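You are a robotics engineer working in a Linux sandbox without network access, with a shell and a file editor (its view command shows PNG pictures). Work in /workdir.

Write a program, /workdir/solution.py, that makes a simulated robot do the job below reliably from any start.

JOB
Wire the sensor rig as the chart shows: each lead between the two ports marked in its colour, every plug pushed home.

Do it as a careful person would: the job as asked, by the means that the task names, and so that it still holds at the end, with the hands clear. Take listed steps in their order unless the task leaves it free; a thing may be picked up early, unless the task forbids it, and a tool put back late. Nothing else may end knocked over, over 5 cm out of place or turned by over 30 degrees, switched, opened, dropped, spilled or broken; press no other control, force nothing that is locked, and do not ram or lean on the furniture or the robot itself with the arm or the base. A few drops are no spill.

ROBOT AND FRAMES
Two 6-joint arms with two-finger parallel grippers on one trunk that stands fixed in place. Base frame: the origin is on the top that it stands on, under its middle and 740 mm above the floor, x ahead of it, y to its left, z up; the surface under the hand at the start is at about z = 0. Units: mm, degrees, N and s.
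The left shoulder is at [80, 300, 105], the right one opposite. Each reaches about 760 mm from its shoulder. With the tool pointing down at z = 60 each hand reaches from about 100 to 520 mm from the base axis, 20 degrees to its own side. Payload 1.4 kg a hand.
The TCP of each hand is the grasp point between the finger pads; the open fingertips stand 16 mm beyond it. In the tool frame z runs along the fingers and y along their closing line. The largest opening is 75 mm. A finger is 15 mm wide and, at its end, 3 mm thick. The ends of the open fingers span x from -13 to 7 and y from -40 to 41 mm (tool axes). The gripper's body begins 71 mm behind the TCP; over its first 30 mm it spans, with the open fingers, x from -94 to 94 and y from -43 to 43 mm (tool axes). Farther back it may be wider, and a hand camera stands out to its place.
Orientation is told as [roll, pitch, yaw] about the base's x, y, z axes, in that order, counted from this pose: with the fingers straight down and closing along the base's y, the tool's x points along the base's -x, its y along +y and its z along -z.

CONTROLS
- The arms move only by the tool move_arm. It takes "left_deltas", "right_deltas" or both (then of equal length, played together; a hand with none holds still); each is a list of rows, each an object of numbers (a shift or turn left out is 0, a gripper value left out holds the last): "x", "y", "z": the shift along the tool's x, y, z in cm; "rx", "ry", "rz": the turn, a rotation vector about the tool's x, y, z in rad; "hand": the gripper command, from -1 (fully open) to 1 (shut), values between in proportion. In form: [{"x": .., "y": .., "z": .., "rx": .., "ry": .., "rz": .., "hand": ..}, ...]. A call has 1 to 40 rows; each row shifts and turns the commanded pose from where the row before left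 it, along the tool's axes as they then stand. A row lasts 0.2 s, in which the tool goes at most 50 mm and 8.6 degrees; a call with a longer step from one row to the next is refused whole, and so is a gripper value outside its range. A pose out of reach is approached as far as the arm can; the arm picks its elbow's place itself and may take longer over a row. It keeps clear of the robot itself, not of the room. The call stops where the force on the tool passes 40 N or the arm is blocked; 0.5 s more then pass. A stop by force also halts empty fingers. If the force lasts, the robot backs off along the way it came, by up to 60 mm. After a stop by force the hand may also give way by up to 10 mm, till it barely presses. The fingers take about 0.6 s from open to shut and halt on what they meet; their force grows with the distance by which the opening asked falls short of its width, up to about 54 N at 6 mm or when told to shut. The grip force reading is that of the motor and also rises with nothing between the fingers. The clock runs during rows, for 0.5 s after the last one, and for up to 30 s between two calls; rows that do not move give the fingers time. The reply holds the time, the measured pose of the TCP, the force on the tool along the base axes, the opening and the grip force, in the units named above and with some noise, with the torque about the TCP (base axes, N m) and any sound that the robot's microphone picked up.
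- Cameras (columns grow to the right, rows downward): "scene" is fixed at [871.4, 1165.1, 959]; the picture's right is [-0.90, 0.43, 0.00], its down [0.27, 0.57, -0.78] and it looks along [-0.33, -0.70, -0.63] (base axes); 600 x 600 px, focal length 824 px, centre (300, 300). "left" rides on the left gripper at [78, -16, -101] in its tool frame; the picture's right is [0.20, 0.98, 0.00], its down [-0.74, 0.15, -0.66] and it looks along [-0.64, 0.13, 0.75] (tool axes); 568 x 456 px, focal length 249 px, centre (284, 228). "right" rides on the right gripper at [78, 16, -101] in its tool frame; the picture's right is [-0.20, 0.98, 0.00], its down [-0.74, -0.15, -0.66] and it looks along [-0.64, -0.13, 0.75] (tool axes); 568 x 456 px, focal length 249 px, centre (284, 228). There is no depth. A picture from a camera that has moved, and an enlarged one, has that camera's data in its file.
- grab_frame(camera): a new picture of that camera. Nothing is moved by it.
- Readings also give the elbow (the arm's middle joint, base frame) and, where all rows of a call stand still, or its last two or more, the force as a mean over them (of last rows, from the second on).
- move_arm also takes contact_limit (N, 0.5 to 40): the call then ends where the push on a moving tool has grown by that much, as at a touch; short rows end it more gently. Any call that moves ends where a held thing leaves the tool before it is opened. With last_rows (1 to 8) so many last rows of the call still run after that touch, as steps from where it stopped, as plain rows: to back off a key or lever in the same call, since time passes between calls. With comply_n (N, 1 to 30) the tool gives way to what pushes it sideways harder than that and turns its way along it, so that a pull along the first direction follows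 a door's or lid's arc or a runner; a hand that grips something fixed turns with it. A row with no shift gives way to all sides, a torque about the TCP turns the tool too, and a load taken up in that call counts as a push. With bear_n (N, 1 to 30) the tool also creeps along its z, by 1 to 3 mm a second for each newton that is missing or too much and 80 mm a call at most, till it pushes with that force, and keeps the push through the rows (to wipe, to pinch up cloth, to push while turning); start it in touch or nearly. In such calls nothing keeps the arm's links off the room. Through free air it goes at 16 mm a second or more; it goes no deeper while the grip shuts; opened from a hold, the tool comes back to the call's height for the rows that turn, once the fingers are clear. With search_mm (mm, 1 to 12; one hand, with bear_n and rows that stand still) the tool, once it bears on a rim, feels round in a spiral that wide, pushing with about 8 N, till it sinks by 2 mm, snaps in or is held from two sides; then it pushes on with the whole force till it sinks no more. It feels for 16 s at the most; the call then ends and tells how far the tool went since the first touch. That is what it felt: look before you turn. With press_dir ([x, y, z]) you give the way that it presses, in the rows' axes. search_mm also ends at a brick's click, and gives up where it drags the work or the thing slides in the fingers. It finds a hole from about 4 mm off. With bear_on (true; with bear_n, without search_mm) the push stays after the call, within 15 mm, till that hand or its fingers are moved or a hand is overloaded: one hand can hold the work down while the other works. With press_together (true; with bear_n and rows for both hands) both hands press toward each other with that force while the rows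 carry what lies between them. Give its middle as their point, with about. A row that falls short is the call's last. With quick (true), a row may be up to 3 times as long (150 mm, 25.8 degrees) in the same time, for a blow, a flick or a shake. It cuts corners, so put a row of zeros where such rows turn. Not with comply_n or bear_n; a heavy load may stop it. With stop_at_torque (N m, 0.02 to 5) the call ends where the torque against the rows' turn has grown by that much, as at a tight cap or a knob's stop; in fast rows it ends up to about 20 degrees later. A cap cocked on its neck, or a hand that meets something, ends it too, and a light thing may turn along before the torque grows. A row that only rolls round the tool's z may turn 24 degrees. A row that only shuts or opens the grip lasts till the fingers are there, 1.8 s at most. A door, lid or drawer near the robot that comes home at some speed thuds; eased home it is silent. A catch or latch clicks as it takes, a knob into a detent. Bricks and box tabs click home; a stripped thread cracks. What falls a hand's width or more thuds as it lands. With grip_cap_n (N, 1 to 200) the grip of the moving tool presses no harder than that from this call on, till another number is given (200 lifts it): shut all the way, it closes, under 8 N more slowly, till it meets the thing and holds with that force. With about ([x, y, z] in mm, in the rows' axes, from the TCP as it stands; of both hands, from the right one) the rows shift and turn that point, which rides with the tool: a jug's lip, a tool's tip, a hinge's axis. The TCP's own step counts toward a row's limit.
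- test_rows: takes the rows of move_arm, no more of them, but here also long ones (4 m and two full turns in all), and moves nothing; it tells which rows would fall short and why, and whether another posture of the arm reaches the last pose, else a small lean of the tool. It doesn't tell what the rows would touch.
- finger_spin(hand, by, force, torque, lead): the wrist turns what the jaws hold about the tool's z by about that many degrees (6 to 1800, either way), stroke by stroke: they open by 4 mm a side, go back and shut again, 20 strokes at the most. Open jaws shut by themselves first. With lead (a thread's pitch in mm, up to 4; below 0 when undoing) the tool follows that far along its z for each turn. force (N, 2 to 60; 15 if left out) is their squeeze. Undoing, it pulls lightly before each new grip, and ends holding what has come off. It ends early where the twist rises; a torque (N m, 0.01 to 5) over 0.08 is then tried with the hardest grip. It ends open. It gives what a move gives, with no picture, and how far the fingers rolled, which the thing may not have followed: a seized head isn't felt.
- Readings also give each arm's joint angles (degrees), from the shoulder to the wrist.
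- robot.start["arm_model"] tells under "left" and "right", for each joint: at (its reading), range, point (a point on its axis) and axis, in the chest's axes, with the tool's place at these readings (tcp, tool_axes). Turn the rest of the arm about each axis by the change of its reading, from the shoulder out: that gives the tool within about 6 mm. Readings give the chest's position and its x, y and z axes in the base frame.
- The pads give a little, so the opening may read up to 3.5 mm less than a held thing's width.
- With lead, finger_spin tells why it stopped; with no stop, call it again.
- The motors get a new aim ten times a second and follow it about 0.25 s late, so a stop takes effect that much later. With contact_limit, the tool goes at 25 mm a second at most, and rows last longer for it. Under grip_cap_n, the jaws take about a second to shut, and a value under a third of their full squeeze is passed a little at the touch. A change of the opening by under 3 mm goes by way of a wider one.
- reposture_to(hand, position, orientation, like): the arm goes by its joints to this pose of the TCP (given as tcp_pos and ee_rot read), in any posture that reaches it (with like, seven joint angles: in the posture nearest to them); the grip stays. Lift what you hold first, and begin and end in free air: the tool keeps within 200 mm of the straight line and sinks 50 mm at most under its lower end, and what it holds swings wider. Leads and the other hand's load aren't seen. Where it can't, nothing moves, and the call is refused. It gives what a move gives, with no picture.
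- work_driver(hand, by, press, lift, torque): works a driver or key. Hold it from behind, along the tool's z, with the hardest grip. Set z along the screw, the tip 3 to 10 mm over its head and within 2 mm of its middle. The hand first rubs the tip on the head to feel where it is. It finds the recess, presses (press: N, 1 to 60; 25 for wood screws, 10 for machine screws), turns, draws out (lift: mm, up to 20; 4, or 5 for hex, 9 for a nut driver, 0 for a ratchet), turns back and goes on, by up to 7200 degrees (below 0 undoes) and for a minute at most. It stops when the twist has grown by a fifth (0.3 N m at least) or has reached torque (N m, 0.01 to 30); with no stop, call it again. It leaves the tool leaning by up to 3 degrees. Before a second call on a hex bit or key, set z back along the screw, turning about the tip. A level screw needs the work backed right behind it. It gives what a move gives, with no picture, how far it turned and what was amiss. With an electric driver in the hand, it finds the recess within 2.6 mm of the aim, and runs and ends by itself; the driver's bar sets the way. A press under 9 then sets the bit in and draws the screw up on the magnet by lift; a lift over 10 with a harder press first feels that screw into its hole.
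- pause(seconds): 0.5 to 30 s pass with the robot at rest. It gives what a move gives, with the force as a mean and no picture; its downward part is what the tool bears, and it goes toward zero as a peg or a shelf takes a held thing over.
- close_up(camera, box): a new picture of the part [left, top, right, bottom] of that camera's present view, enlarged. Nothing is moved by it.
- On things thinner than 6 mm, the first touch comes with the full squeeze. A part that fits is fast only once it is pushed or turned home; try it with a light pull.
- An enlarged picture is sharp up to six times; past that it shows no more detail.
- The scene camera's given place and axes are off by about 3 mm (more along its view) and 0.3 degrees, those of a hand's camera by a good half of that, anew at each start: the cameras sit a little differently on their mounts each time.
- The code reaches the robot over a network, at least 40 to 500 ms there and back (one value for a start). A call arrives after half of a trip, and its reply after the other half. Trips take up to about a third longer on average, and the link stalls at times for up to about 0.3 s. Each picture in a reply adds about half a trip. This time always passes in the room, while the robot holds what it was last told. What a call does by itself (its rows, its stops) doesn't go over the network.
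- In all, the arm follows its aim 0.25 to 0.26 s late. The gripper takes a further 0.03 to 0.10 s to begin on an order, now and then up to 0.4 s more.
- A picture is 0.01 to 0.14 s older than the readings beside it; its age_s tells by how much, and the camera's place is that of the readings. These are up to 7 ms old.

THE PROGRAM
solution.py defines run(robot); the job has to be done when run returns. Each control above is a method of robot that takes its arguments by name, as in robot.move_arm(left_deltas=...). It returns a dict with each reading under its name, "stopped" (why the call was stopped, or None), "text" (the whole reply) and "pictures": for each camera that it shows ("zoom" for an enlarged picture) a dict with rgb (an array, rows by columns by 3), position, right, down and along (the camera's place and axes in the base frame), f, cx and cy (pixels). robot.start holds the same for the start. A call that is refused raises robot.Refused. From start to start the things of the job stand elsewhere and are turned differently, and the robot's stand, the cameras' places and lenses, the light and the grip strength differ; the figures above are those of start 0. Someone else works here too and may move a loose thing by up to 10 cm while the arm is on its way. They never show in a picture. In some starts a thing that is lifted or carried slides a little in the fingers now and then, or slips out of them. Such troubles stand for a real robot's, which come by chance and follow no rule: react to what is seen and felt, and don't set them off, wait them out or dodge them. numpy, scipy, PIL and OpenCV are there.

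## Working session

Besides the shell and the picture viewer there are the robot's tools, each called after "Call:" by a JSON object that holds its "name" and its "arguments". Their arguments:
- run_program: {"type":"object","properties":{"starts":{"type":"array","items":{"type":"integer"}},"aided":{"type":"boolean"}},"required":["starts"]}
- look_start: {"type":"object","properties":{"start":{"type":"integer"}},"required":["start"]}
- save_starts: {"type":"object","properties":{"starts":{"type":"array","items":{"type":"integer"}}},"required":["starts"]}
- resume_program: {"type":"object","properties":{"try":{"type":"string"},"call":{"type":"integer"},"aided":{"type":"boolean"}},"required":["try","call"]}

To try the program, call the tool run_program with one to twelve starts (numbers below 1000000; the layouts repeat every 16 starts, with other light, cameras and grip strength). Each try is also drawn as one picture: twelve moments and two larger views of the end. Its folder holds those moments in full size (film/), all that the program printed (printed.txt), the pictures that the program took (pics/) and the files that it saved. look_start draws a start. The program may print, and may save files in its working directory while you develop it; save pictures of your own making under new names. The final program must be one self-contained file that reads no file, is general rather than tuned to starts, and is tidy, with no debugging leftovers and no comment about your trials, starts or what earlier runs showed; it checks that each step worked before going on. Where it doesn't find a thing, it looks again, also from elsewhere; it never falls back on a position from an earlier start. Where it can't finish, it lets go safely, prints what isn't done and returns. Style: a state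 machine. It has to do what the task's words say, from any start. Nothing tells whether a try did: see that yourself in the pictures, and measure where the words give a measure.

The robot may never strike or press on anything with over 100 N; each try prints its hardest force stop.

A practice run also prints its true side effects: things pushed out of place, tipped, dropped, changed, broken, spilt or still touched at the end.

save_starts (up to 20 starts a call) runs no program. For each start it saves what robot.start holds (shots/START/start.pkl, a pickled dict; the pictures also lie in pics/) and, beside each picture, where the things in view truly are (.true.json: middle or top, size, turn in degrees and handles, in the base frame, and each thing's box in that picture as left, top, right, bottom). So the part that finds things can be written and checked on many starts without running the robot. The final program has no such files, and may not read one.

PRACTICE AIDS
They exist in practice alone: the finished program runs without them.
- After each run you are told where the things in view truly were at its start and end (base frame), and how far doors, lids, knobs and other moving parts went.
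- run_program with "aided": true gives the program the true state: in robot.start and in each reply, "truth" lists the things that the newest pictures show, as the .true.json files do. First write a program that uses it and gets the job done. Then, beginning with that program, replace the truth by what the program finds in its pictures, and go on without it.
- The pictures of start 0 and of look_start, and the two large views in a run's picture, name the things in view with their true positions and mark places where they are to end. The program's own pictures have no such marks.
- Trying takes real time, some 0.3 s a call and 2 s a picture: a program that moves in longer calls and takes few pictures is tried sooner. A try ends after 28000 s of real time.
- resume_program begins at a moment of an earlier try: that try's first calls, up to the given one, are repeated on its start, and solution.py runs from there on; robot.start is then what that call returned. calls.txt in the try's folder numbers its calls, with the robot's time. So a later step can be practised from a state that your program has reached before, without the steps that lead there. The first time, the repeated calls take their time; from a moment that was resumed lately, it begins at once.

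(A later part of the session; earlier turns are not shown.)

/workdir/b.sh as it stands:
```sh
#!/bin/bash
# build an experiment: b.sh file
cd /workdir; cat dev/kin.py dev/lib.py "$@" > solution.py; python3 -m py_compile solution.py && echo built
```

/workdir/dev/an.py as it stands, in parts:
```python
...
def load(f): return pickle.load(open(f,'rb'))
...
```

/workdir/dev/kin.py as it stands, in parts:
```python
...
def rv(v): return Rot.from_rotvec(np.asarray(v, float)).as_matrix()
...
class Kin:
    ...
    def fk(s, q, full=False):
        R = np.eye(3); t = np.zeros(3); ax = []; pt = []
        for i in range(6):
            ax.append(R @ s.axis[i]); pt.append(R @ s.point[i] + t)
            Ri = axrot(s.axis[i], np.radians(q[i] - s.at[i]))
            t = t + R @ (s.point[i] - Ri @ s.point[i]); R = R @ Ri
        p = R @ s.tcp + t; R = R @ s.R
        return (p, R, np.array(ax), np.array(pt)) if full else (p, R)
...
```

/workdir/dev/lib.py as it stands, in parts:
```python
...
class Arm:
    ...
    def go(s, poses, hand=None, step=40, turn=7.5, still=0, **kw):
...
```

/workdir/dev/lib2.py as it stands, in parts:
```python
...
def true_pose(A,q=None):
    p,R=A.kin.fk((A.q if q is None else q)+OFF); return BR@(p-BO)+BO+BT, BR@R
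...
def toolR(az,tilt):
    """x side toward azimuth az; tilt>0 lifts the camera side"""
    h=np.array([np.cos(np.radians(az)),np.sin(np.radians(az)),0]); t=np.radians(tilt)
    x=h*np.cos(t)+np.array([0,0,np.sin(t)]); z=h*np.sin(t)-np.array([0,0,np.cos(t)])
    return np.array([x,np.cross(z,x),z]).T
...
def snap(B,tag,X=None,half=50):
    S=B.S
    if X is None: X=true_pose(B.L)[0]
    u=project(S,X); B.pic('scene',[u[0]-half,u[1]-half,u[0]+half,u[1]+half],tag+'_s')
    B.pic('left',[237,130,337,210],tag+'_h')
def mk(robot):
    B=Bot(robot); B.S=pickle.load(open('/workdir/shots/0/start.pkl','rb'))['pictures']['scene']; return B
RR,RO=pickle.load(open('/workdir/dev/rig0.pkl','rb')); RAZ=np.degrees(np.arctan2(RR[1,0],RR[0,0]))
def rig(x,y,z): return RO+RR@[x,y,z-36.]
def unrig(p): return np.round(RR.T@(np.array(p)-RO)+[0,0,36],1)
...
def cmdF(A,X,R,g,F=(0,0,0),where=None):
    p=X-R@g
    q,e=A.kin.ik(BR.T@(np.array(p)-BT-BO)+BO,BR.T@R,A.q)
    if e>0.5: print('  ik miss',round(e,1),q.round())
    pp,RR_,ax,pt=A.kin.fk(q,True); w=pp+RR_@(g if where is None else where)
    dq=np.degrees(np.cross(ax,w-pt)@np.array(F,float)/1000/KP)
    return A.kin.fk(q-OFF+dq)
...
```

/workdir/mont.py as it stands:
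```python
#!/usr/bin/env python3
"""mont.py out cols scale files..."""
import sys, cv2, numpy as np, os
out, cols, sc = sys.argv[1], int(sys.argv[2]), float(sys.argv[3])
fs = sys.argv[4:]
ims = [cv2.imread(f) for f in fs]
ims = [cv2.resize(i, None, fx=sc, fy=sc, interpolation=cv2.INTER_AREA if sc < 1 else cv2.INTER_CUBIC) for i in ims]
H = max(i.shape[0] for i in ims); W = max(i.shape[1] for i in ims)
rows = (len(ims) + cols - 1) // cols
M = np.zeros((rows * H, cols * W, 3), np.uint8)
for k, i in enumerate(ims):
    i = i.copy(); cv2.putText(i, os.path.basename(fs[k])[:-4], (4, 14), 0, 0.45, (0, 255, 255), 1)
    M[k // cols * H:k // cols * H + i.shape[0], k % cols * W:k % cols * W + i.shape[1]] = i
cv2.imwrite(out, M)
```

Call:
{"name": "resume_program", "arguments": {"try": "runs/014_start0", "call": 85, "aided": true}}

```text
start 0: the program ran to its end; ended at 139 s after 25 calls; force stops 0; side effects: blue lead a is still touched; picture: runs/016_start0/film.png
truly, at the start (base frame, mm): blue lead middle [433.0, 585.0, 3.0]; blue plug middle [380.0, 481.0, 5.0], turned -18.0 degrees; blue plug middle [418.0, 469.0, 5.0], turned -18.0 degrees; yellow lead middle [617.0, 454.0, 3.0]; yellow plug middle [531.0, 371.0, 6.0], turned -37.0 degrees; yellow plug middle [563.0, 347.0, 6.0], turned -37.0 degrees; red lead middle [678.0, 392.0, 3.0]; red plug middle [584.0, 321.0, 6.0], turned -43.0 degrees; red plug middle [613.0, 294.0, 6.0], turned -43.0 degrees; green lead middle [10.0, 70.0, 3.0]; green plug middle [90.0, 171.0, 7.0], turned -47.0 degrees; green plug middle [117.0, 141.0, 7.0], turned -47.0 degrees; purple lead middle [98.0, -18.0, 3.0]; purple plug middle [206.0, 29.0, 5.0], turned -76.0 degrees; purple plug middle [215.0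, -10.0, 5.0], turned -76.0 degrees; orange lead middle [145.0, -150.0, 3.0]
truly, at the end (base frame, mm): blue lead middle [503.0, 373.0, 84.0]; blue plug middle [465.0, 326.0, 102.0], turned -44.0 degrees; blue plug middle [391.0, 386.0, 9.0], turned -103.0 degrees; yellow lead middle [617.0, 454.0, 3.0]; yellow plug middle [531.0, 371.0, 6.0], turned -37.0 degrees; yellow plug middle [563.0, 347.0, 6.0], turned -37.0 degrees; red lead middle [678.0, 392.0, 3.0]; red plug middle [584.0, 321.0, 6.0], turned -43.0 degrees; red plug middle [613.0, 294.0, 6.0], turned -43.0 degrees; green lead middle [10.0, 70.0, 3.0]; green plug middle [90.0, 171.0, 7.0], turned -47.0 degrees; green plug middle [117.0, 141.0, 7.0], turned -47.0 degrees; purple lead middle [98.0, -18.0, 3.0]; purple plug middle [206.0, 29.0, 5.0], turned -76.0 degrees; wiring chart middle [654.0, 73.0, 133.0], turned -152.0 degrees; marker ball middle [764.0, 608.0, 13.0], turned -135.0 degrees
start tip [-131.7  -48.1   42.6] rot [ 0.4 -0.3 -0.1] Fd [ 0.6  0.5 -1.3] F [ 0.3 -0.2  0.5] o 15.9 {}
down tip [-130.9  -47.9   35.9] rot [ 0.6 -0.2 -0.1] Fd [ 1.4  0.9 -3.2] F [0.1 1.6 2.8] o 15.9 {}
3N tip [-130.9  -48.7   33.6] rot [ 0.4  0.1 -0.2] Fd [ 1.3  0.8 -6. ] F [ 0.2 -0.3  5.5] o 15.9 {}
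6N tip [-130.5  -48.5   32.3] rot [ 0.3 -0.1 -0.2] Fd [ 1.3  0.8 -8.7] F [-1.3  0.4  7.3] o 15.9 {}
9N tip [-130.   -48.2   31.5] rot [ 0.2 -0.3 -0.3] Fd [  1.2   0.8 -11.4] F [-0.8 -0.2  9.9] o 15.9 {}
12N tip [-129.3  -48.9   26.6] rot [-0.1 -0.7 -0.2] Fd [  0.2   0.4 -12.1] F [-1.3  0.7 10.7] o 15.9 {'heard': 'snap'}
15N tip [-128.6  -49.7   25.7] rot [-0.3 -0.9 -0.2] Fd [  0.3   0.4 -15.1] F [ 0.2  0.8 13.3] o 15.9 {}
20N tip [-128.4  -50.5   25.5] rot [-0.2 -0.9 -0.2] Fd [  0.1   0.3 -19.6] F [ 0.  -0.4 18.1] o 15.9 {}
25N tip [-125.7  -52.7   19.8] rot [-1.1 -1.7 -0.3] Fd [ -0.7  -0.  -22.9] F [-0.3  0.1 20.7] o 15.9 {}
   truth [([-139.1, -47.8, 55.0], 0, -45.0), ([-156.9, -120.6, 7.0], 83, -109.0)]
10N tip [-130.1  -48.5   27.3] rot [ 0.1 -0.4 -0.3] Fd [  0.3   0.3 -10.4] F [-0.3 -0.4  9.4] o 15.9 {}
0N tip [-131.3  -48.7   28.5] rot [ 0.1 -0.1 -0.1] Fd [ 0.5  0.3 -1.1] F [-0.9  0.  -1.1] o 15.9 {}
-2N tip [-131.7  -48.3   29. ] rot [ 0.1 -0.1 -0.2] Fd [0.5 0.3 0.8] F [-0.2 -0.5 -1.8] o 15.9 {}
-4N tip [-132.7  -48.7   29.2] rot [ 0.1  0.1 -0. ] Fd [0.6 0.3 2.7] F [-0.8  0.1 -3.8] o 15.9 {}
-6N tip [-132.8  -48.7   29.8] rot [ 0.1  0.1 -0.1] Fd [0.5 0.3 4.7] F [ 0.3  1.  -6.2] o 15.9 {}
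-8N tip [-132.3  -48.1   29.8] rot [ 0.2  0.1 -0.1] Fd [0.6 0.3 6.4] F [-0.9  0.9 -8.2] o 15.9 {}
-10N tip [-132.5  -48.    31.3] rot [ 0.2  0.2 -0.2] Fd [0.9 0.5 7.6] F [ 0.7  0.1 -8.3] o 15.9 {}
-13N tip [-162.2  -25.4   75.6] rot [6.4 8.4 0.9] Fd [ 1.2  1.  -0.9] F [-1.4  0.4 -1. ] o 15.9 {'heard': 'pop'}
```

```bash
cd /workdir; R=runs/016_start0; python3 mont.py v/a.png 4 0.7 $R/a9_h.png $R/a15_h.png $R/a25_h.png $R/a0_h.png $R/a9_s.png $R/a15_s.png $R/a25_s.png $R/a0_s.png
```

```text
(no output)
```

View /workdir/v/a.png

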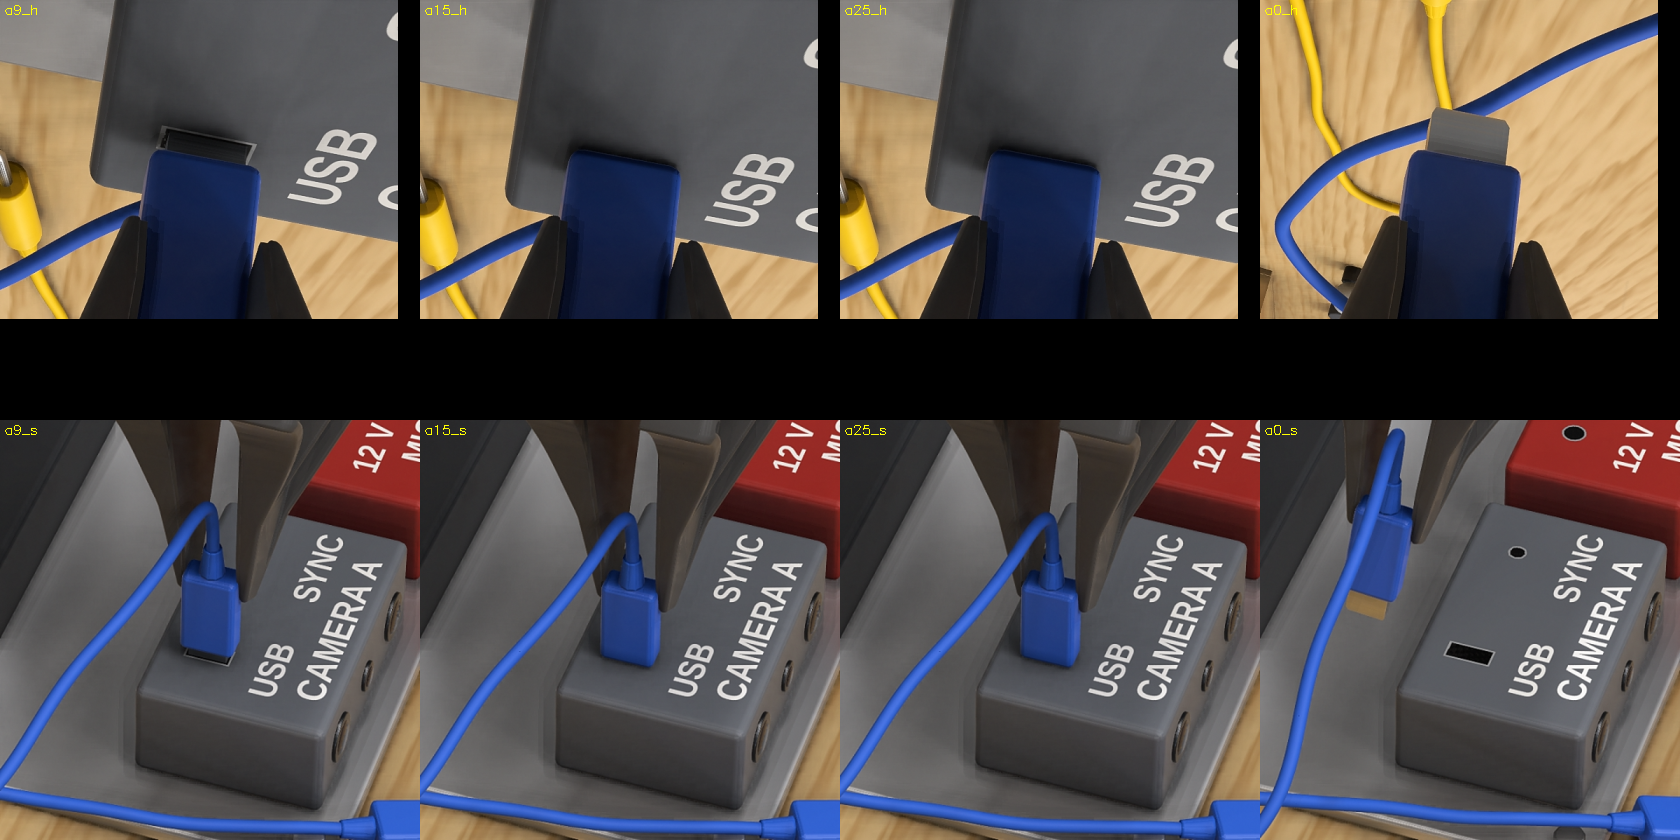

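```bash
cd /workdir; cat > dev/e7.py <<'E'
def run(robot):
    B = mk(robot); L = B.L
    tip=np.array([11.2,0,38.4]); R0_=toolR(RAZ,-33)
    L.cp,L.cR=cmdF(L,rig(-132,-49,40),R0_,tip)
    def now():
        p,R1=true_pose(L); return p+R1@tip
    def trial(dx,dy,rot):
        R=rv(RR@np.radians(rot))@R0_
        at=lambda X,F=(0,0,0): cmdF(L,X,R,tip,F)
        X=rig(-132+dx,-48.5+dy,40); c=np.zeros(3)
        L.go([at(X+[0,0,8])],still=1)
        for i in range(4):
            L.go([at(X+c)],still=1,step=8); e=X-now()
            if np.abs(e[:2]).max()<0.4: break
            c[:2]+=0.7*e[:2]
        a=unrig(now())-[-132,-48.5,0]
        L.go([at(X+c-[0,0,8])],step=4,still=1); b=unrig(now())-[-132,-48.5,0]
        r=L.go([at(X+c-[0,0,12],(0,0,-15))],step=8,still=2); d=unrig(now())-[-132,-48.5,0]
        print(dx,dy,rot,i,'hover',a,'touch',b,'push',d,r.get('heard'),L.opening)
        r=L.go([at(X+c-[0,0,8])],step=40,still=0)
        r=L.go([at(X+c,(0,0,12 if d[2]<30 else 1))],step=40,still=1)
        if d[2]<30 and r.get('heard')!='pop':
            r=L.go([at(X+c,(0,0,16))],step=40,still=1); print('  pull',r.get('heard'))
        L.go([at(X+c+[0,0,20])])
    for dx,dy in ((1.5,0),(-1.5,0),(0,1.5),(0,-1.5),(2.5,0),(-2.5,0),(0,2.5),(0,-2.5),(3.5,0),(-3.5,0)): trial(dx,dy,[0,0,0])
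    snap(B,'a0',rig(-132,-49,45),40)
    for rot in ([0,0,8],[0,0,-15],[0,8,0],[0,-8,0],[8,0,0],[0,15,0],[0,-15,0]): trial(0,0,rot)
    snap(B,'a1',rig(-132,-49,45),40)
E
./b.sh dev/lib2.py dev/e7.py
```

```text
built
```

Call:
{"name": "resume_program", "arguments": {"try": "runs/014_start0", "call": 85}}

```text
start 0: the program ran to its end; ended at 351 s after 168 calls; force stops 0; side effects: blue lead a is still touched; picture: runs/017_start0/film.png
truly, at the start (base frame, mm): blue lead middle [433.0, 585.0, 3.0]; blue plug middle [380.0, 481.0, 5.0], turned -18.0 degrees; blue plug middle [418.0, 469.0, 5.0], turned -18.0 degrees; yellow lead middle [617.0, 454.0, 3.0]; yellow plug middle [531.0, 371.0, 6.0], turned -37.0 degrees; yellow plug middle [563.0, 347.0, 6.0], turned -37.0 degrees; red lead middle [678.0, 392.0, 3.0]; red plug middle [584.0, 321.0, 6.0], turned -43.0 degrees; red plug middle [613.0, 294.0, 6.0], turned -43.0 degrees; green lead middle [10.0, 70.0, 3.0]; green plug middle [90.0, 171.0, 7.0], turned -47.0 degrees; green plug middle [117.0, 141.0, 7.0], turned -47.0 degrees; purple lead middle [98.0, -18.0, 3.0]; purple plug middle [206.0, 29.0, 5.0], turned -76.0 degrees; purple plug middle [215.0, -10.0, 5.0], turned -76.0 degrees; orange lead middle [145.0, -150.0, 3.0]
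truly, at the end (base frame, mm): blue lead middle [499.0, 362.0, 60.0]; blue plug middle [436.0, 326.0, 85.0], turned -45.0 degrees; blue plug middle [390.0, 379.0, 7.0], turned -110.0 degrees; yellow lead middle [617.0, 454.0, 3.0]; yellow plug middle [531.0, 371.0, 6.0], turned -37.0 degrees; yellow plug middle [563.0, 347.0, 6.0], turned -37.0 degrees; red lead middle [678.0, 392.0, 3.0]; red plug middle [584.0, 321.0, 6.0], turned -43.0 degrees; red plug middle [613.0, 294.0, 6.0], turned -43.0 degrees; green lead middle [10.0, 70.0, 3.0]; green plug middle [90.0, 171.0, 7.0], turned -47.0 degrees; green plug middle [117.0, 141.0, 7.0], turned -47.0 degrees; purple lead middle [98.0, -18.0, 3.0]; purple plug middle [206.0, 29.0, 5.0], turned -76.0 degrees; purple plug middle [215.0, -10.0, 5.0], turned -76.0 degrees; wiring chart middle [654.0, 73.0, 133.0], turned -152.0 degrees
1.5 0 [0, 0, 0] 3 hover [ 1.2  0.  42.2] touch [ 0.1  0.7 37.1] push [ 3.2 -0.9 26.2] snap 15.9
-1.5 0 [0, 0, 0] 3 hover [-1.2  0.1 42.7] touch [-1.7  0.4 37. ] push [ 3.1 -0.9 26. ] snap 15.9
0 1.5 [0, 0, 0] 3 hover [ 0.5  1.7 41.5] touch [-0.9  2.3 37.4] push [ 1.9  2.7 34.6] None 15.9
0 -1.5 [0, 0, 0] 2 hover [ 0.  -2.  40.8] touch [-0.2 -1.4 37. ] push [ 3.2 -1.1 26.2] snap 15.9
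2.5 0 [0, 0, 0] 1 hover [ 2.5  0.4 42.6] touch [ 2.2  1.6 36.8] push [ 3.7 -0.5 26.4] snap 15.9
-2.5 0 [0, 0, 0] 1 hover [-2.3 -0.1 40.6] touch [-2.4 -0.1 37.2] push [-1.  -0.7 34.7] None 15.9
0 2.5 [0, 0, 0] 3 hover [ 0.3  1.9 40.2] touch [-0.3  2.4 37.3] push [ 2.3  2.2 34.2] None 15.9
0 -2.5 [0, 0, 0] 3 hover [-0.1 -1.9 41.9] touch [ 0.  -3.2 37.6] push [ 1.7 -3.6 34.5] None 15.9
3.5 0 [0, 0, 0] 1 hover [ 3.3  0.2 40.6] touch [ 3.4  0.7 37.4] push [ 4.6 -1.  26.3] snap 15.9
-3.5 0 [0, 0, 0] 3 hover [-3.1 -0.8 39.2] touch [-3.7 -0.2 37. ] push [-2.1  0.  34.3] None 15.9
0 0 [0, 0, 8] 3 hover [ 0.6  0.  39.9] touch [-1.4  0.3 37.4] push [ 0.7  0.9 34.3] None 15.9
0 0 [0, 0, -15] 3 hover [ 0.1  0.6 40.9] touch [-0.7  0.3 37.5] push [ 1.9 -0.2 34.2] None 15.9
0 0 [0, 8, 0] 3 hover [ 0.  -0.3 41.1] touch [ 0.6  0.5 36. ] push [ 3.5 -1.  25.7] snap 15.9
0 0 [0, -8, 0] 3 hover [ 0.5  0.  40.5] touch [ 0.  -0.1 37.1] push [ 2.6 -1.1 27.3] snap 15.9
0 0 [8, 0, 0] 3 hover [ 0.4 -0.8 39.1] touch [ 0.8  1.3 36.7] push [ 3.5 -1.6 26.6] snap 15.9
0 0 [0, 15, 0] 3 hover [ 0.  -0.3 41.1] touch [ 0.1  0.5 36.3] push [ 2.7 -1.2 28.9] None 15.9
  pull None
0 0 [0, -15, 0] 3 hover [-0.2  0.  41.6] touch [-0.2 -0.1 36.4] push [ 0.8 -1.1 31.6] None 15.9
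```

```bash
cd /workdir; R=runs/017_start0; python3 mont.py v/a.png 4 0.7 $R/a0_h.png $R/a1_h.png  $R/a0_s.png $R/a1_s.png
```

```text
(no output)
```

View /workdir/v/a.png

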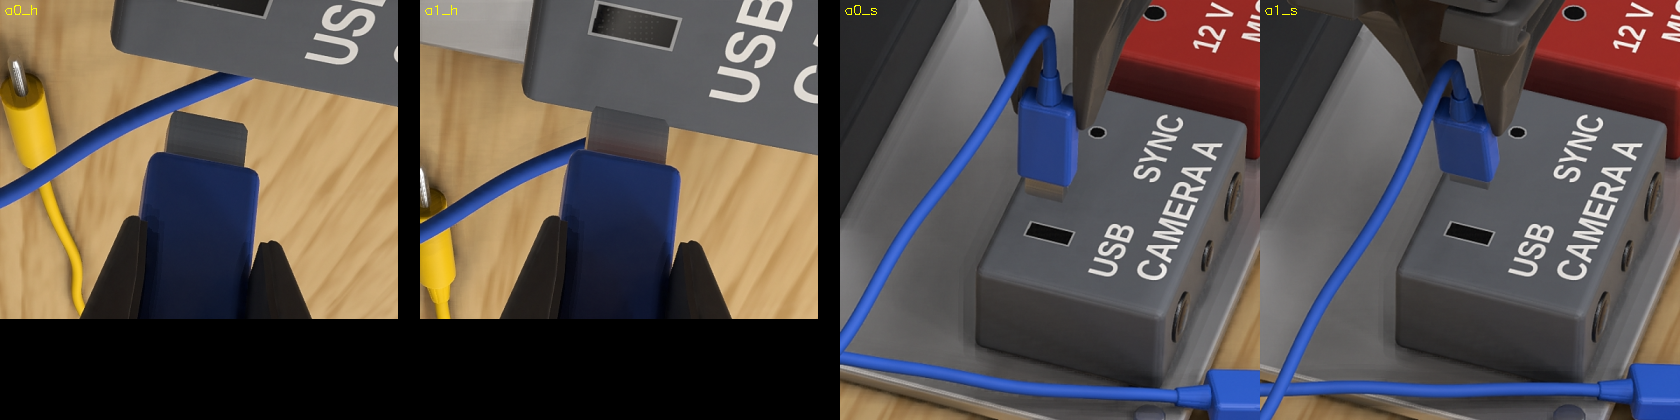

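```bash
cd /workdir; ls -l --time-style=full-iso solution.py runs/017_start0 runs/016_start0 | cut -c 25-; head -30 runs/014_start0/calls.txt | cut -c1-150
```

```text
 9136 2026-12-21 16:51:36.579520764 +0000 solution.py



  783482 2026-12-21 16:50:36.670343930 +0000 a0_h.pkl
  359686 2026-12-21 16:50:36.691518254 +0000 a0_h.png
 1086459 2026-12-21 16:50:34.171518148 +0000 a0_s.pkl
  474551 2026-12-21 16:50:34.203518149 +0000 a0_s.png
  783606 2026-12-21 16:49:44.910433372 +0000 a15_h.pkl
  296272 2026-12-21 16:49:44.943516085 +0000 a15_h.png
 1086583 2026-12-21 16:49:43.160826865 +0000 a15_s.pkl
  467462 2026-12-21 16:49:43.231516013 +0000 a15_s.png
  783606 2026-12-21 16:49:57.883516627 +0000 a25_h.pkl
  297096 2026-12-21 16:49:57.911516628 +0000 a25_h.png
 1086583 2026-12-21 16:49:55.351516521 +0000 a25_s.pkl
  467779 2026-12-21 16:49:55.383516522 +0000 a25_s.png
  783606 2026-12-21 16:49:36.314401553 +0000 a9_h.pkl
  304986 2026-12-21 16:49:36.351515725 +0000 a9_h.png
 1086583 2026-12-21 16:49:35.223509297 +0000 a9_s.pkl
  469258 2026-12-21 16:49:35.259515679 +0000 a9_s.png
    2144 1970-01-01 00:00:00.000000000 +0000 calls.txt
    4096 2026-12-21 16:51:02.971519355 +0000 film
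  983039 1970-01-01 00:00:00.000000000 +0000 film.png
    4096 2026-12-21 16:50:36.647035919 +0000 pics
    1826 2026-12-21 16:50:31.663518043 +0000 printed.txt
    8680 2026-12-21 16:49:09.567021827 +0000 solution.py



  778596 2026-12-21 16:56:28.577950791 +0000 a0_h.pkl
  329510 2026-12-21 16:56:28.599533003 +0000 a0_h.png
 1081573 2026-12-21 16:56:26.636881242 +0000 a0_s.pkl
  469621 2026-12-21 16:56:26.671532922 +0000 a0_s.png
  778596 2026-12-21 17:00:01.683579003 +0000 a1_h.pkl
  319617 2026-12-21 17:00:01.707541935 +0000 a1_h.png
 1081573 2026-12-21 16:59:59.762088400 +0000 a1_s.pkl
  464722 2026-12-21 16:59:59.799541855 +0000 a1_s.png
    5145 1970-01-01 00:00:00.000000000 +0000 calls.txt
    4096 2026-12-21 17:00:31.739543193 +0000 film
 1101315 1970-01-01 00:00:00.000000000 +0000 film.png
    4096 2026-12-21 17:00:01.658384508 +0000 pics
    1641 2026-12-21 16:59:50.875541481 +0000 printed.txt
    9136 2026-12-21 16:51:48.337881292 +0000 solution.py
1 3.0 s move_arm
2 4.4 s move_arm
3 4.8 s close_up
4 5.5 s close_up
5 7.9 s move_arm
6 9.2 s move_arm
7 9.5 s close_up
8 10.1 s close_up
9 12.8 s move_arm
10 13.0 s close_up
11 13.5 s close_up
12 15.3 s move_arm
13 15.6 s close_up
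14 16.2 s close_up
15 20.9 s move_arm
16 21.9 s move_arm
17 22.3 s close_up
18 22.9 s close_up
19 25.1 s move_arm
20 25.5 s close_up
21 26.0 s close_up
22 28.0 s move_arm
23 29.2 s move_arm
24 32.1 s move_arm
25 32.3 s close_up
26 32.8 s close_up
27 36.3 s move_arm
28 39.7 s move_arm
29 39.9 s close_up
30 40.5 s close_up
```

```bash
cd /workdir; python3 mont.py v/a.png 4 0.8 $(for i in 0 1 2 3 4 5 6 7 8 9 10 11 12 13 14 15; do ls shots/$i/pics/*scene.png; done)
```

```text
(no output)
```

View /workdir/v/a.png

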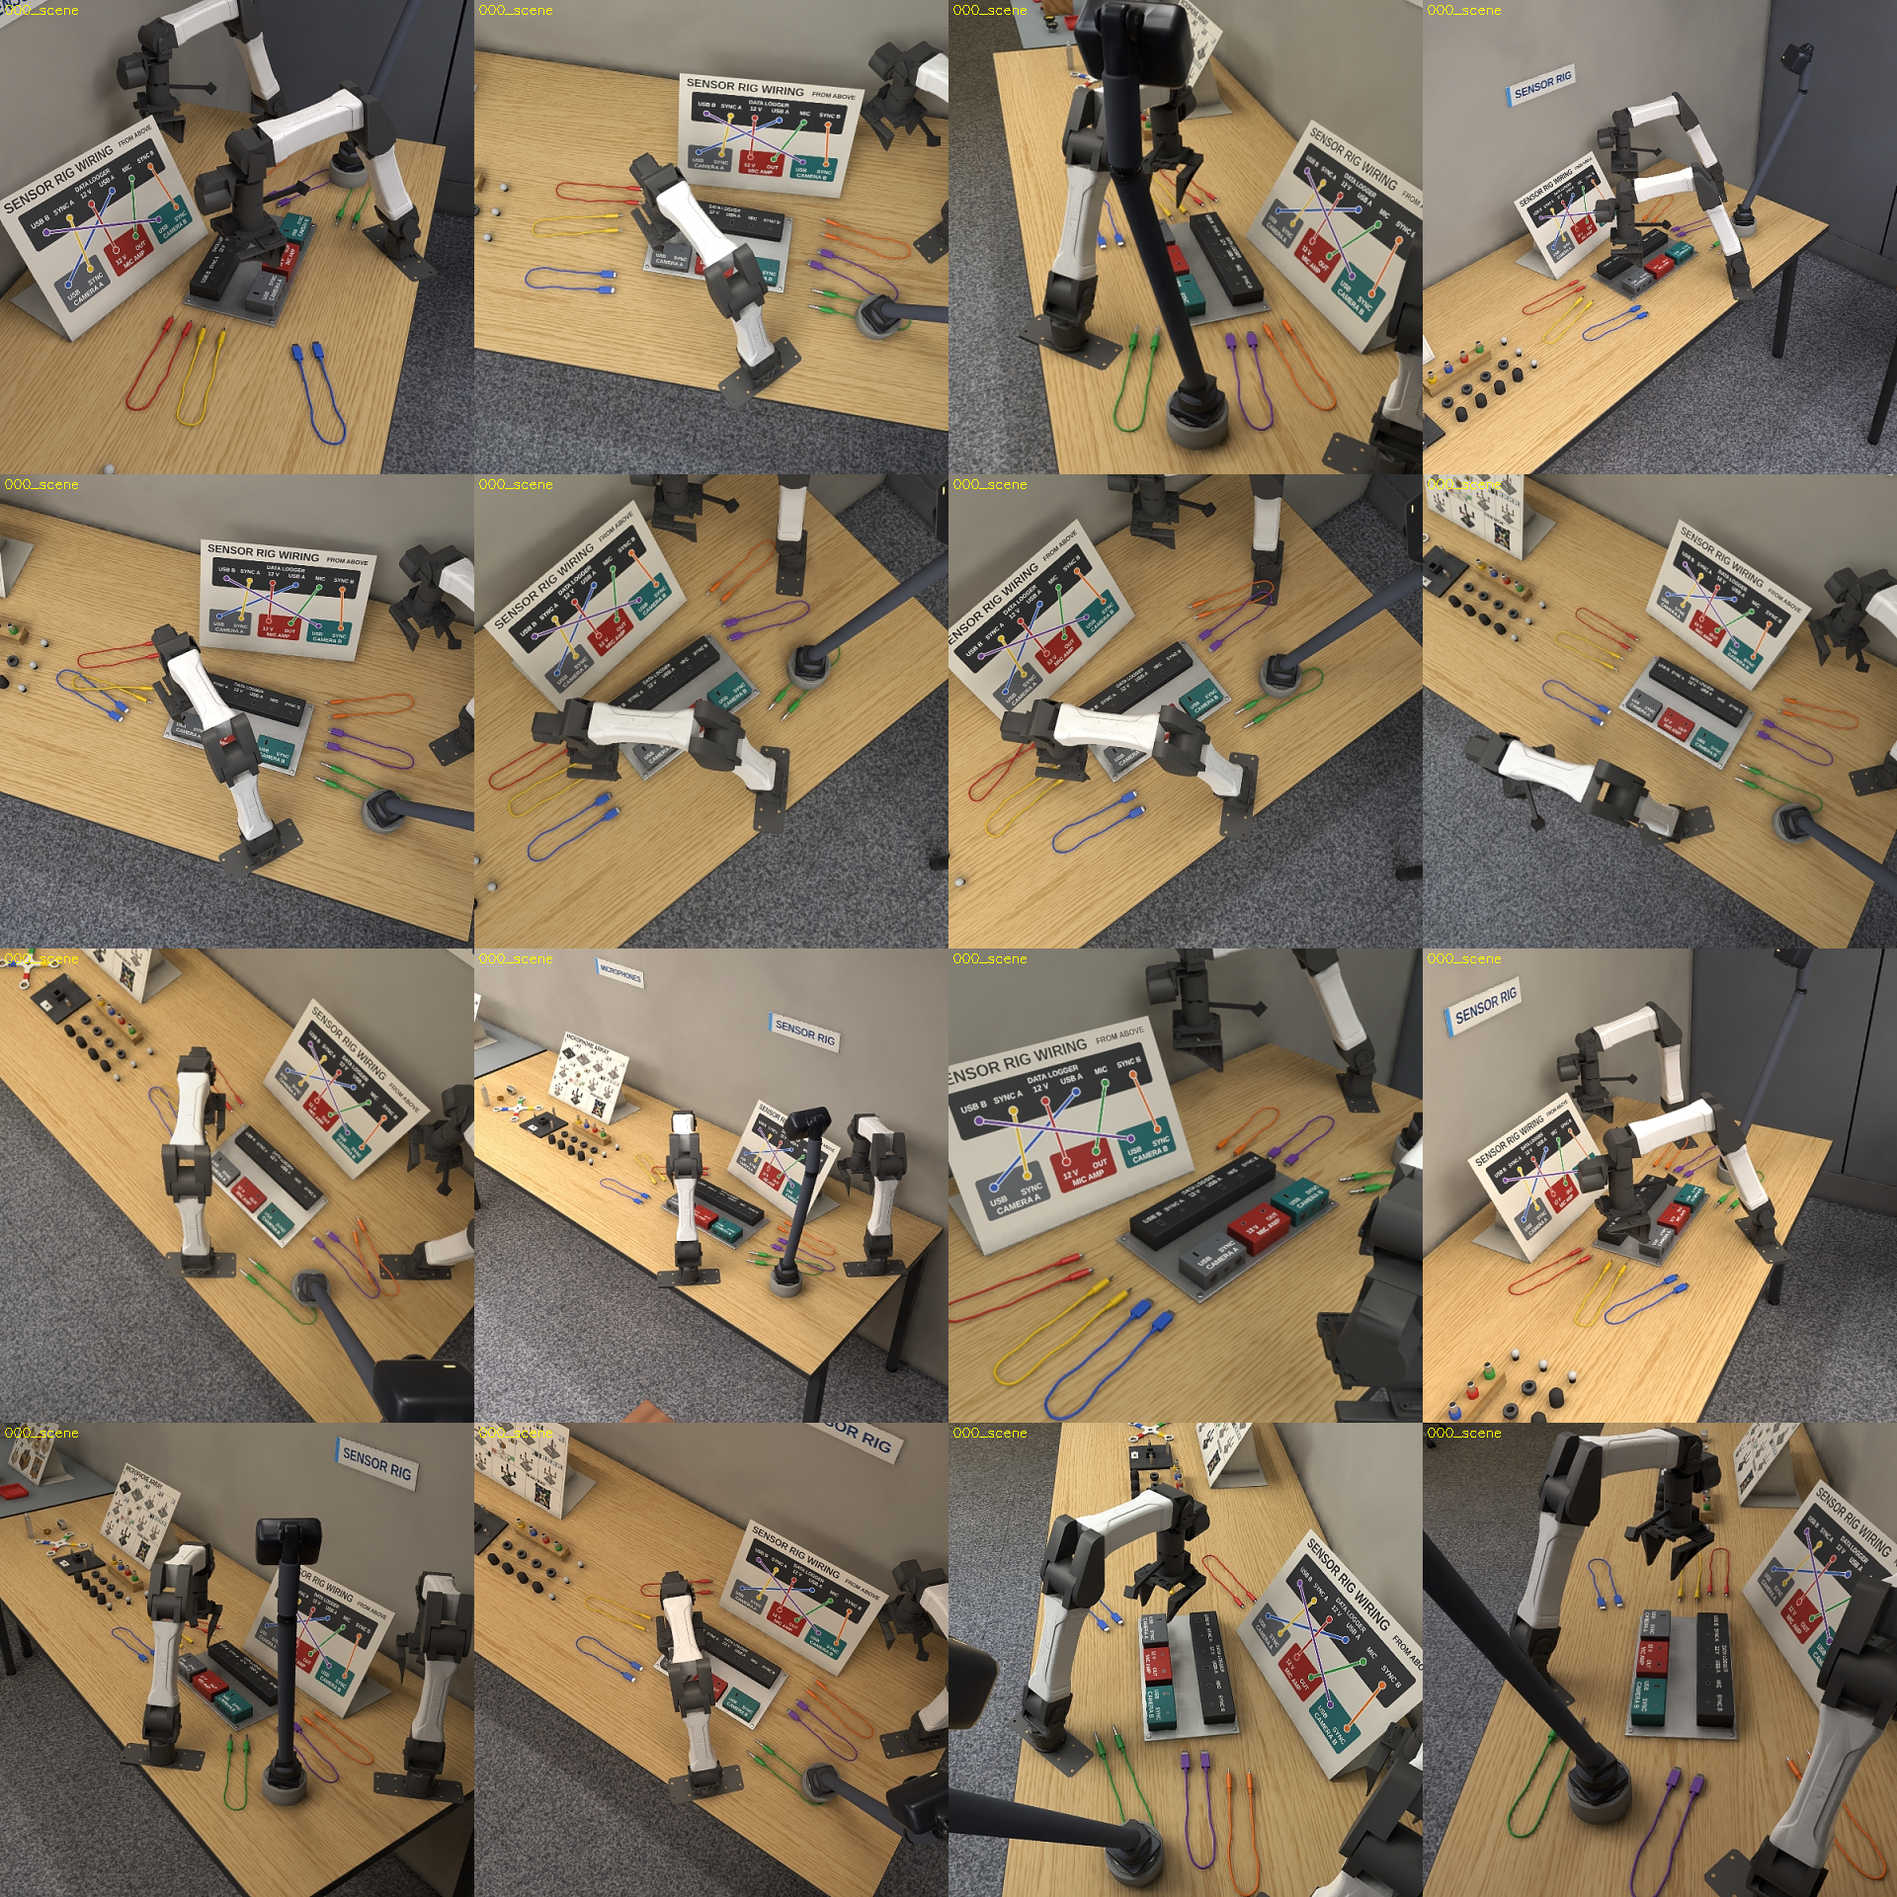

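```bash
cd /workdir; for d in runs/005_start0 runs/005_start16; do ls -lrt --time-style=full-iso $d/*.pkl $d/solution.py | awk '{print $7,$9}' | sed -n '1p;2p;$p'; tail -1 $d/calls.txt; done; nproc; free -m; ps aux --sort=-%cpu | head
```

```text
16:12:06.849008411 runs/005_start0/solution.py
16:12:15.277895240 runs/005_start0/c0.pkl
16:18:29.763437492 runs/005_start0/cal.pkl
109 142.1 s grab_frame
16:12:06.690240758 runs/005_start16/solution.py
16:12:14.727477581 runs/005_start16/c0.pkl
16:20:24.163442287 runs/005_start16/cal.pkl
109 107.1 s grab_frame
2
               total        used        free      shared  buff/cache   available
Mem:            3987         318        3510          13         376        3668
Swap:              0           0           0
USER       PID %CPU %MEM    VSZ   RSS TTY      STAT START   TIME COMMAND
root         1  0.4  0.3  66876 12360 ?        S<Ll 15:50   0:21 /process_api --firecracker-init --addr 0.0.0.0:2024 --max-ws-buffer-size 32768 --block-local-connections --log-vsock-port 5002 --control-vsock-port 5001 --listen-vsock-port 2024 --tcp-readiness-only --auth-required
root      1204  0.3  0.0      0     0 ?        I    16:09   0:11 [kdamond.0]
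root        15  0.0  0.0      0     0 ?        I    15:50   0:01 [rcu_preempt]
root        38  0.0  0.0      0     0 ?        S    15:50   0:01 [kcompactd0]
root      1862  0.0  0.0      0     0 ?        I    16:41   0:00 [kworker/1:0-events]
root      2048  0.0  0.0      0     0 ?        I    16:46   0:00 [kworker/0:2-cgroup_pidlist_destroy]
root      1866  0.0  0.0      0     0 ?        I    16:41   0:00 [kworker/0:0-events]
```

```bash
cd /workdir; cat > /tmp/g.py <<'E'
import sys; sys.path.insert(0,'dev')
from an import *
for s in (0,7,10):
    S=load(f'shots/{s}/start.pkl'); m=S['arm_model']['left']
    if s==0: print({k:v for k,v in m.items()}); print([k for k in S])
    K=Kin(m); p,R,ax,pt=K.fk(np.zeros(6),True)
    print(s,S['left_joint angles'],S['left_tcp_pos'],S['right_tcp_pos'],S['chest position'],S['chest axes']); print(p,'\n',R,'\n',np.c_[ax,pt],K.range.T)
for s in range(16):
    S=load(f'shots/{s}/start.pkl'); print(s,S['left_tcp_pos'],S['left_ee_rot'],S['right_tcp_pos'],S['pictures']['left']['f'],S['pictures']['left']['rgb'].shape,S['pictures']['scene']['f'],S['pictures']['scene']['rgb'].shape,S['pictures']['scene']['position'])
E
python3 /tmp/g.py; cat dev/t_rig.py; cat dev/t_cal2.py | head -70
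```

```text
{'at': [0.38, 25.78, 0.0, 73.75, 81.8, 89.69, 0.34], 'range': [[-148.0, 173.0], [-88.0, 118.0], [0.0, 0.0], [2.0, 175.0], [-88.0, 88.0], [2.0, 178.0], [-118.0, 118.0]], 'point': [[60.0, 300.0, -40.9], [80.0, 299.8, 0.0], [80.0, 299.8, 0.0], [194.8, 299.1, 237.8], [446.4, 297.4, 256.3], [484.1, 297.2, 181.4], [443.8, 297.3, 147.1]], 'axis': [[0.0, 0.0, -1.0], [0.0067, 1.0, 0.0], [0.0, 0.0, 0.0], [0.0067, 1.0, 0.0], [0.0067, 1.0, 0.0], [0.9997, -0.0067, -0.0234], [0.0234, 0.0053, 0.9997]], 'slides': [False, False, False, False, False, False, False], 'tcp': [396.8, 296.6, 17.1], 'tool_axes': [[-0.9997, 0.0008, 0.0234], [0.0006, 1.0, -0.0053], [-0.0234, -0.0053, -0.9997]]}
['stopped', 'text', 'time_s', 'left_tcp_pos', 'left_ee_rot', 'left_contact_force', 'left_wrist_torque', 'left_opening', 'left_grip_force', 'left_joint angles', 'left_elbow', 'right_tcp_pos', 'right_ee_rot', 'right_contact_force', 'right_wrist_torque', 'right_opening', 'right_grip_force', 'right_joint angles', 'right_elbow', 'chest position', 'chest axes', 'pictures', 'arm_model']
0 [0.4, 25.8, 0.0, 73.8, 81.8, 89.7, 0.3] [396.8, 296.5, 122.1] [389.0, -220.9, 127.0] [-0.0, 0.1, 105.2] [[1.0, 0.0, 0.0], [0.0, 1.0, 0.0], [0.0, 0.0, 1.0]]
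[ 64.04 133.74 688.1 ] 
 [[ 1.  0. -0.]
 [-0. -0. -1.]
 [-0.  1. -0.]] 
 [[  0.     0.    -1.    60.   300.    64.1 ]
 [  0.     1.     0.    80.   299.93 105.  ]
 [  0.     1.    -0.    79.95 300.   369.06]
 [  0.     1.    -0.    20.05 299.99 614.13]
 [ -1.     0.     0.   -19.38 300.05 688.14]
 [  0.     1.     0.    20.11 264.81 688.15]] [[-148.  -88.    2.  -88.    2. -118.]
 [ 173.  118.  175.   88.  178.  118.]]
7 [-58.4, 22.1, 0.0, 81.2, 76.1, 90.5, -58.2] [210.6, 619.1, 111.2] [388.1, -220.6, 119.0] [0.0, 0.1, 105.0] [[1.0, 0.0, 0.0], [0.0, 1.0, 0.0], [0.0, 0.0, 1.0]]
[ 64.03 133.76 688.04] 
 [[ 1.  0. -0.]
 [-0.  0. -1.]
 [-0.  1.  0.]] 
 [[  0.     0.    -1.    60.   300.    64.1 ]
 [ -0.     1.     0.    79.98 299.97 105.  ]
 [ -0.     1.     0.    80.   299.99 369.04]
 [ -0.     1.    -0.    19.97 299.99 614.02]
 [ -1.    -0.     0.   -19.49 300.03 688.08]
 [  0.     1.    -0.    19.95 264.78 688.01]] [[-148.  -88.    2.  -88.    2. -118.]
 [ 173.  118.  175.   88.  178.  118.]]
10 [-59.0, 22.0, 0.0, 81.7, 75.9, 90.5, -58.8] [206.6, 620.0, 110.0] [387.8, -220.2, 119.7] [-0.0, -0.2, 105.0] [[1.0, 0.0, 0.0], [0.0, 1.0, 0.0], [0.0, 0.0, 1.0]]
[ 64.03 133.66 687.94] 
 [[ 1.  0.  0.]
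 [ 0.  0. -1.]
 [-0.  1.  0.]] 
 [[  0.     0.    -1.    60.   300.    64.1 ]
 [ -0.     1.     0.    79.96 299.97 105.  ]
 [ -0.     1.     0.    80.05 299.98 369.02]
 [ -0.     1.    -0.    20.04 299.98 613.95]
 [ -1.    -0.     0.   -19.47 299.97 687.92]
 [ -0.     1.    -0.    20.04 264.64 687.94]] [[-148.  -88.    2.  -88.    2. -118.]
 [ 173.  118.  175.   88.  178.  118.]]
0 [396.8, 296.5, 122.1] [-0.3, 1.3, 0.0] [389.0, -220.9, 127.0] 248.9 (456, 568, 3) 824.2 (600, 600, 3) [ 871.4 1165.1  959. ]
1 [398.9, 297.5, 123.3] [-0.1, 0.9, 0.1] [306.7, -297.1, 125.4] 248.9 (456, 568, 3) 747.2 (600, 600, 3) [ -27.8  505.7 1392.4]
2 [396.6, 296.4, 135.1] [-0.4, 1.6, -0.2] [309.8, -297.3, 180.8] 248.9 (456, 568, 3) 824.2 (600, 600, 3) [-623.2 -316.8  858.1]
3 [395.0, 297.2, 114.3] [-0.2, 1.9, 0.0] [388.0, -220.3, 120.9] 248.9 (456, 568, 3) 824.2 (600, 600, 3) [ 436.5 2004.4 1388.1]
4 [397.4, 296.5, 115.7] [-0.3, 1.3, -0.1] [306.0, -297.2, 122.9] 248.9 (456, 568, 3) 728.8 (600, 600, 3) [ -92.5  445.1 1390.5]
5 [395.8, 297.2, 118.7] [-0.2, 1.6, 0.0] [305.9, -297.1, 125.6] 248.9 (456, 568, 3) 764.6 (600, 600, 3) [ 166.7  573.7 1370.3]
6 [396.3, 296.9, 119.0] [-0.2, 1.4, 0.0] [306.6, -298.7, 125.4] 248.9 (456, 568, 3) 749.5 (600, 600, 3) [ 148.   565.8 1363.2]
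7 [210.6, 619.1, 111.2] [0.7, 0.1, 0.1] [388.1, -220.6, 119.0] 248.9 (456, 568, 3) 486.2 (600, 600, 3) [  43.6  347.3 1071.2]
8 [398.6, 296.7, 116.8] [-0.3, 1.0, 0.0] [305.4, -298.8, 128.9] 248.9 (456, 568, 3) 484.0 (600, 600, 3) [ -20.2  199.8 1086.4]
9 [394.6, 296.9, 119.1] [-0.2, 2.0, 0.0] [307.7, -297.2, 125.4] 248.9 (456, 568, 3) 824.2 (600, 600, 3) [-1429.8   330.3  1464. ]
10 [206.6, 620.0, 110.0] [0.6, 0.2, 0.2] [387.8, -220.2, 119.7] 248.9 (456, 568, 3) 783.3 (600, 600, 3) [ 424.2 1025.2  678.9]
11 [396.1, 297.0, 118.6] [-0.2, 1.6, 0.0] [306.2, -297.4, 125.2] 248.9 (456, 568, 3) 824.2 (600, 600, 3) [ 784.9 1482.9 1073.6]
12 [397.1, 297.1, 118.6] [-0.2, 1.3, 0.1] [307.1, -297.7, 125.0] 248.9 (456, 568, 3) 824.2 (600, 600, 3) [-1062.3   -75.2  1079.6]
13 [398.6, 297.6, 110.1] [0.0, 0.9, 0.1] [306.3, -299.0, 126.6] 248.9 (456, 568, 3) 638.7 (600, 600, 3) [-140.3  318.7 1390.6]
14 [398.5, 297.4, 117.9] [-0.1, 0.9, 0.1] [306.8, -297.1, 125.2] 248.9 (456, 568, 3) 604.3 (600, 600, 3) [-140.3 -224.3  874.1]
15 [397.3, 296.9, 126.8] [-0.1, 1.4, 0.0] [389.3, -220.0, 126.4] 248.9 (456, 568, 3) 665.8 (600, 600, 3) [-250.4 -420.7  728.1]
import sys,time; sys.path.insert(0,'/workdir/dev')
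from an import *
T=cv2.imread('dev/T0.png')[...,::-1].copy(); S=SiftRig(T)
def coarse(P):
    res=4; xs=np.arange(-150,900,res); ys=np.arange(-350,700,res)
    I=ortho(P,np.array([0,0,36.]),np.array([1.,0,0]),np.array([0,1.,0]),xs,ys).astype(np.float32)+6
    r,g,b=I[...,0],I[...,1],I[...,2]
    red=((r>2.2*g)&(r>2.2*b)).astype(np.float32); teal=((g>1.7*r)&(b>1.6*r)&(g>0.8*b)).astype(np.float32)
    v=I.max(2); sat=1-I.min(2)/v
    dark=((v<70)&(v>8)&(sat<0.3)).astype(np.float32); grey=((sat<0.25)&(v>=60)).astype(np.float32)
    k=np.arange(-200,201,res); gx,gy=np.meshgrid(k,k); best=(-1,)
    for yaw in np.radians(np.arange(-180,180,3)):
        X=gx*np.cos(yaw)+gy*np.sin(yaw); Y=-gx*np.sin(yaw)+gy*np.cos(yaw)
        box=lambda x0,x1,y0,y1:((X>x0)&(X<x1)&(Y>y0)&(Y<y1)).astype(np.float32)
        s=cv2.filter2D(red,-1,box(-46,46,-93,-33),borderType=0)+cv2.filter2D(teal,-1,box(62,154,-93,-33),borderType=0)+0.4*cv2.filter2D(dark,-1,box(-150,150,25,90)-box(-150,150,-25,10),borderType=0)+0.3*cv2.filter2D(grey,-1,box(-154,-62,-93,-33)+box(-150,150,-25,10),borderType=0)
        j=np.unravel_index(s.argmax(),s.shape)
        if s[j]>best[0]: best=(s[j],xs[j[1]],ys[j[0]],yaw)
    return best
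out={}; ims=[]
for i in range(16):
    P=load(f'shots/{i}/start.pkl')['pictures']['scene']
    t=time.time(); s,x,y,yaw=coarse(P)
    RR=rv([0,0,yaw]); o=np.array([x,y,36.]); out[i]=(RR,o)
    print(i,round(s),x,y,np.degrees(yaw).round(),round(time.time()-t,1))
    ims.append(ortho(P,o,RR[:,0],RR[:,1],np.arange(-190,190,1.),np.arange(120,-120,-1.)))
pickle.dump(out,open('dev/rigs.pkl','wb'))
cv2.imwrite('v/a.png',np.vstack([np.hstack(ims[k*4:k*4+4]) for k in range(4)])[...,::-1])
# chart corners
for i,c in {1:[(258,224),(462,250),(493,113),(260,93)],7:[(276,186),(424,272),(495,186),(324,56)],13:[(309,226),(481,320),(525,218),(348,122)],8:[(332,176),(442,291),(545,202),(396,64)]}.items():
    P=load(f'shots/{i}/start.pkl')['pictures']['scene']; RR,o=out[i]
    a,b=onz(P,c[0],0),onz(P,c[1],0); e=unit(b-a)
    r=[]
    for base,u in ((b,c[2]),(a,c[3])):
        d=ray(P,u); r.append(P['position']+d*((base-P['position'])@e)/(d@e))
    print(i,[np.round(RR.T@(p-o)+[0,0,36]) for p in (a,b,*r)])
import sys; sys.path.insert(0,'/workdir/dev')
from an import *
st=load('shots/0/start.pkl'); K=Kin(st['arm_model']['left'])
for run in sys.argv[1:]:
    D=load(f'{run}/cal.pkl')
    # nominal consistency
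    e=[(K.fk(q)[0]-P['state']['left_tcp_pos']) for q,P,Q,n in D]; print('fk vs reading',np.mean(e,0),np.std(e,0))
    c=[rpy_to_R(P['state']['left_ee_rot']).T@(P['position']-P['state']['left_tcp_pos']) for q,P,Q,n in D]; print('cam in tool',np.mean(c,0),np.std(c,0))
    qs=np.array([d[0] for d in D]); sg=np.sign(np.diff(np.vstack([K.at,qs]),axis=0))
    rows=[];y=[]
    for (q,P,Q,n),s in zip(D,sg):
        p,R,ax,pt=K.fk(q,True); c=P['position']
        tw=lambda a,o:np.r_[np.cross(a,c-o),150*a]*np.pi/180
        J=np.array([tw(ax[i],pt[i]) for i in range(6)]).T
        base=np.hstack([np.vstack([np.eye(3),np.zeros((3,3))]),np.array([tw(a,np.array([366,190,36])) for a in np.eye(3)]).T])
        tool=np.hstack([np.vstack([R,np.zeros((3,3))]),np.array([tw(a,c) for a in R.T]).T])
        m=[(1.5,(pt[1]+pt[2])/2),(1.2,(pt[2]+pt[3])/2),(0.5,pt[3]),(0.4,pt[4]),(0.9,p+R@[-44,0,-85])]
        first=[0,0,1,3,4,4]
        tau=np.array([sum(w*9.81e-3*np.cross(x-pt[i],[0,0,-1])@ax[i] for w,x in m[first[i]:]) for i in range(6)])
        rows.append(dict(off=J,base=base,tool=tool,grav=J[:,1:5]*tau[1:5],gain=J*(q-qs.mean(0))/57,back=J*s,sin=J*np.sin(np.radians(q)),cos=J*np.cos(np.radians(q)),scale=np.r_[c-[366,190,36],0,0,0][:,None]/100))
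        y.append(np.r_[Q['position']-c,150*logr(camR(Q)@camR(P).T)])
    y=np.concatenate(y)
    for names in (['base'],['off','base','tool'],['off','base','tool','scale'],['off','base','tool','grav'],['off','base','tool','gain'],['off','base','tool','back'],['off','base','tool','grav','gain','back','scale'],['off','base','tool','sin','cos','back','scale']):
        A=np.vstack([np.hstack([r[n] for n in names]) for r in rows]); w=np.ones(len(y))
        for it in range(5):
            x=np.linalg.solve((A.T*w)@A+0.02*np.eye(A.shape[1]),(A.T*w)@y); r=y-A@x; w=1/(1+(r/1.5)**2)
        print(names[3:] or names,'mad',1.48*np.median(np.abs(r.reshape(-1,6)),0))
        i=0
        if len(names) in (3,7):
          for n in names: k=rows[0][n].shape[1]; print('     ',n,x[i:i+k]); i+=k
```

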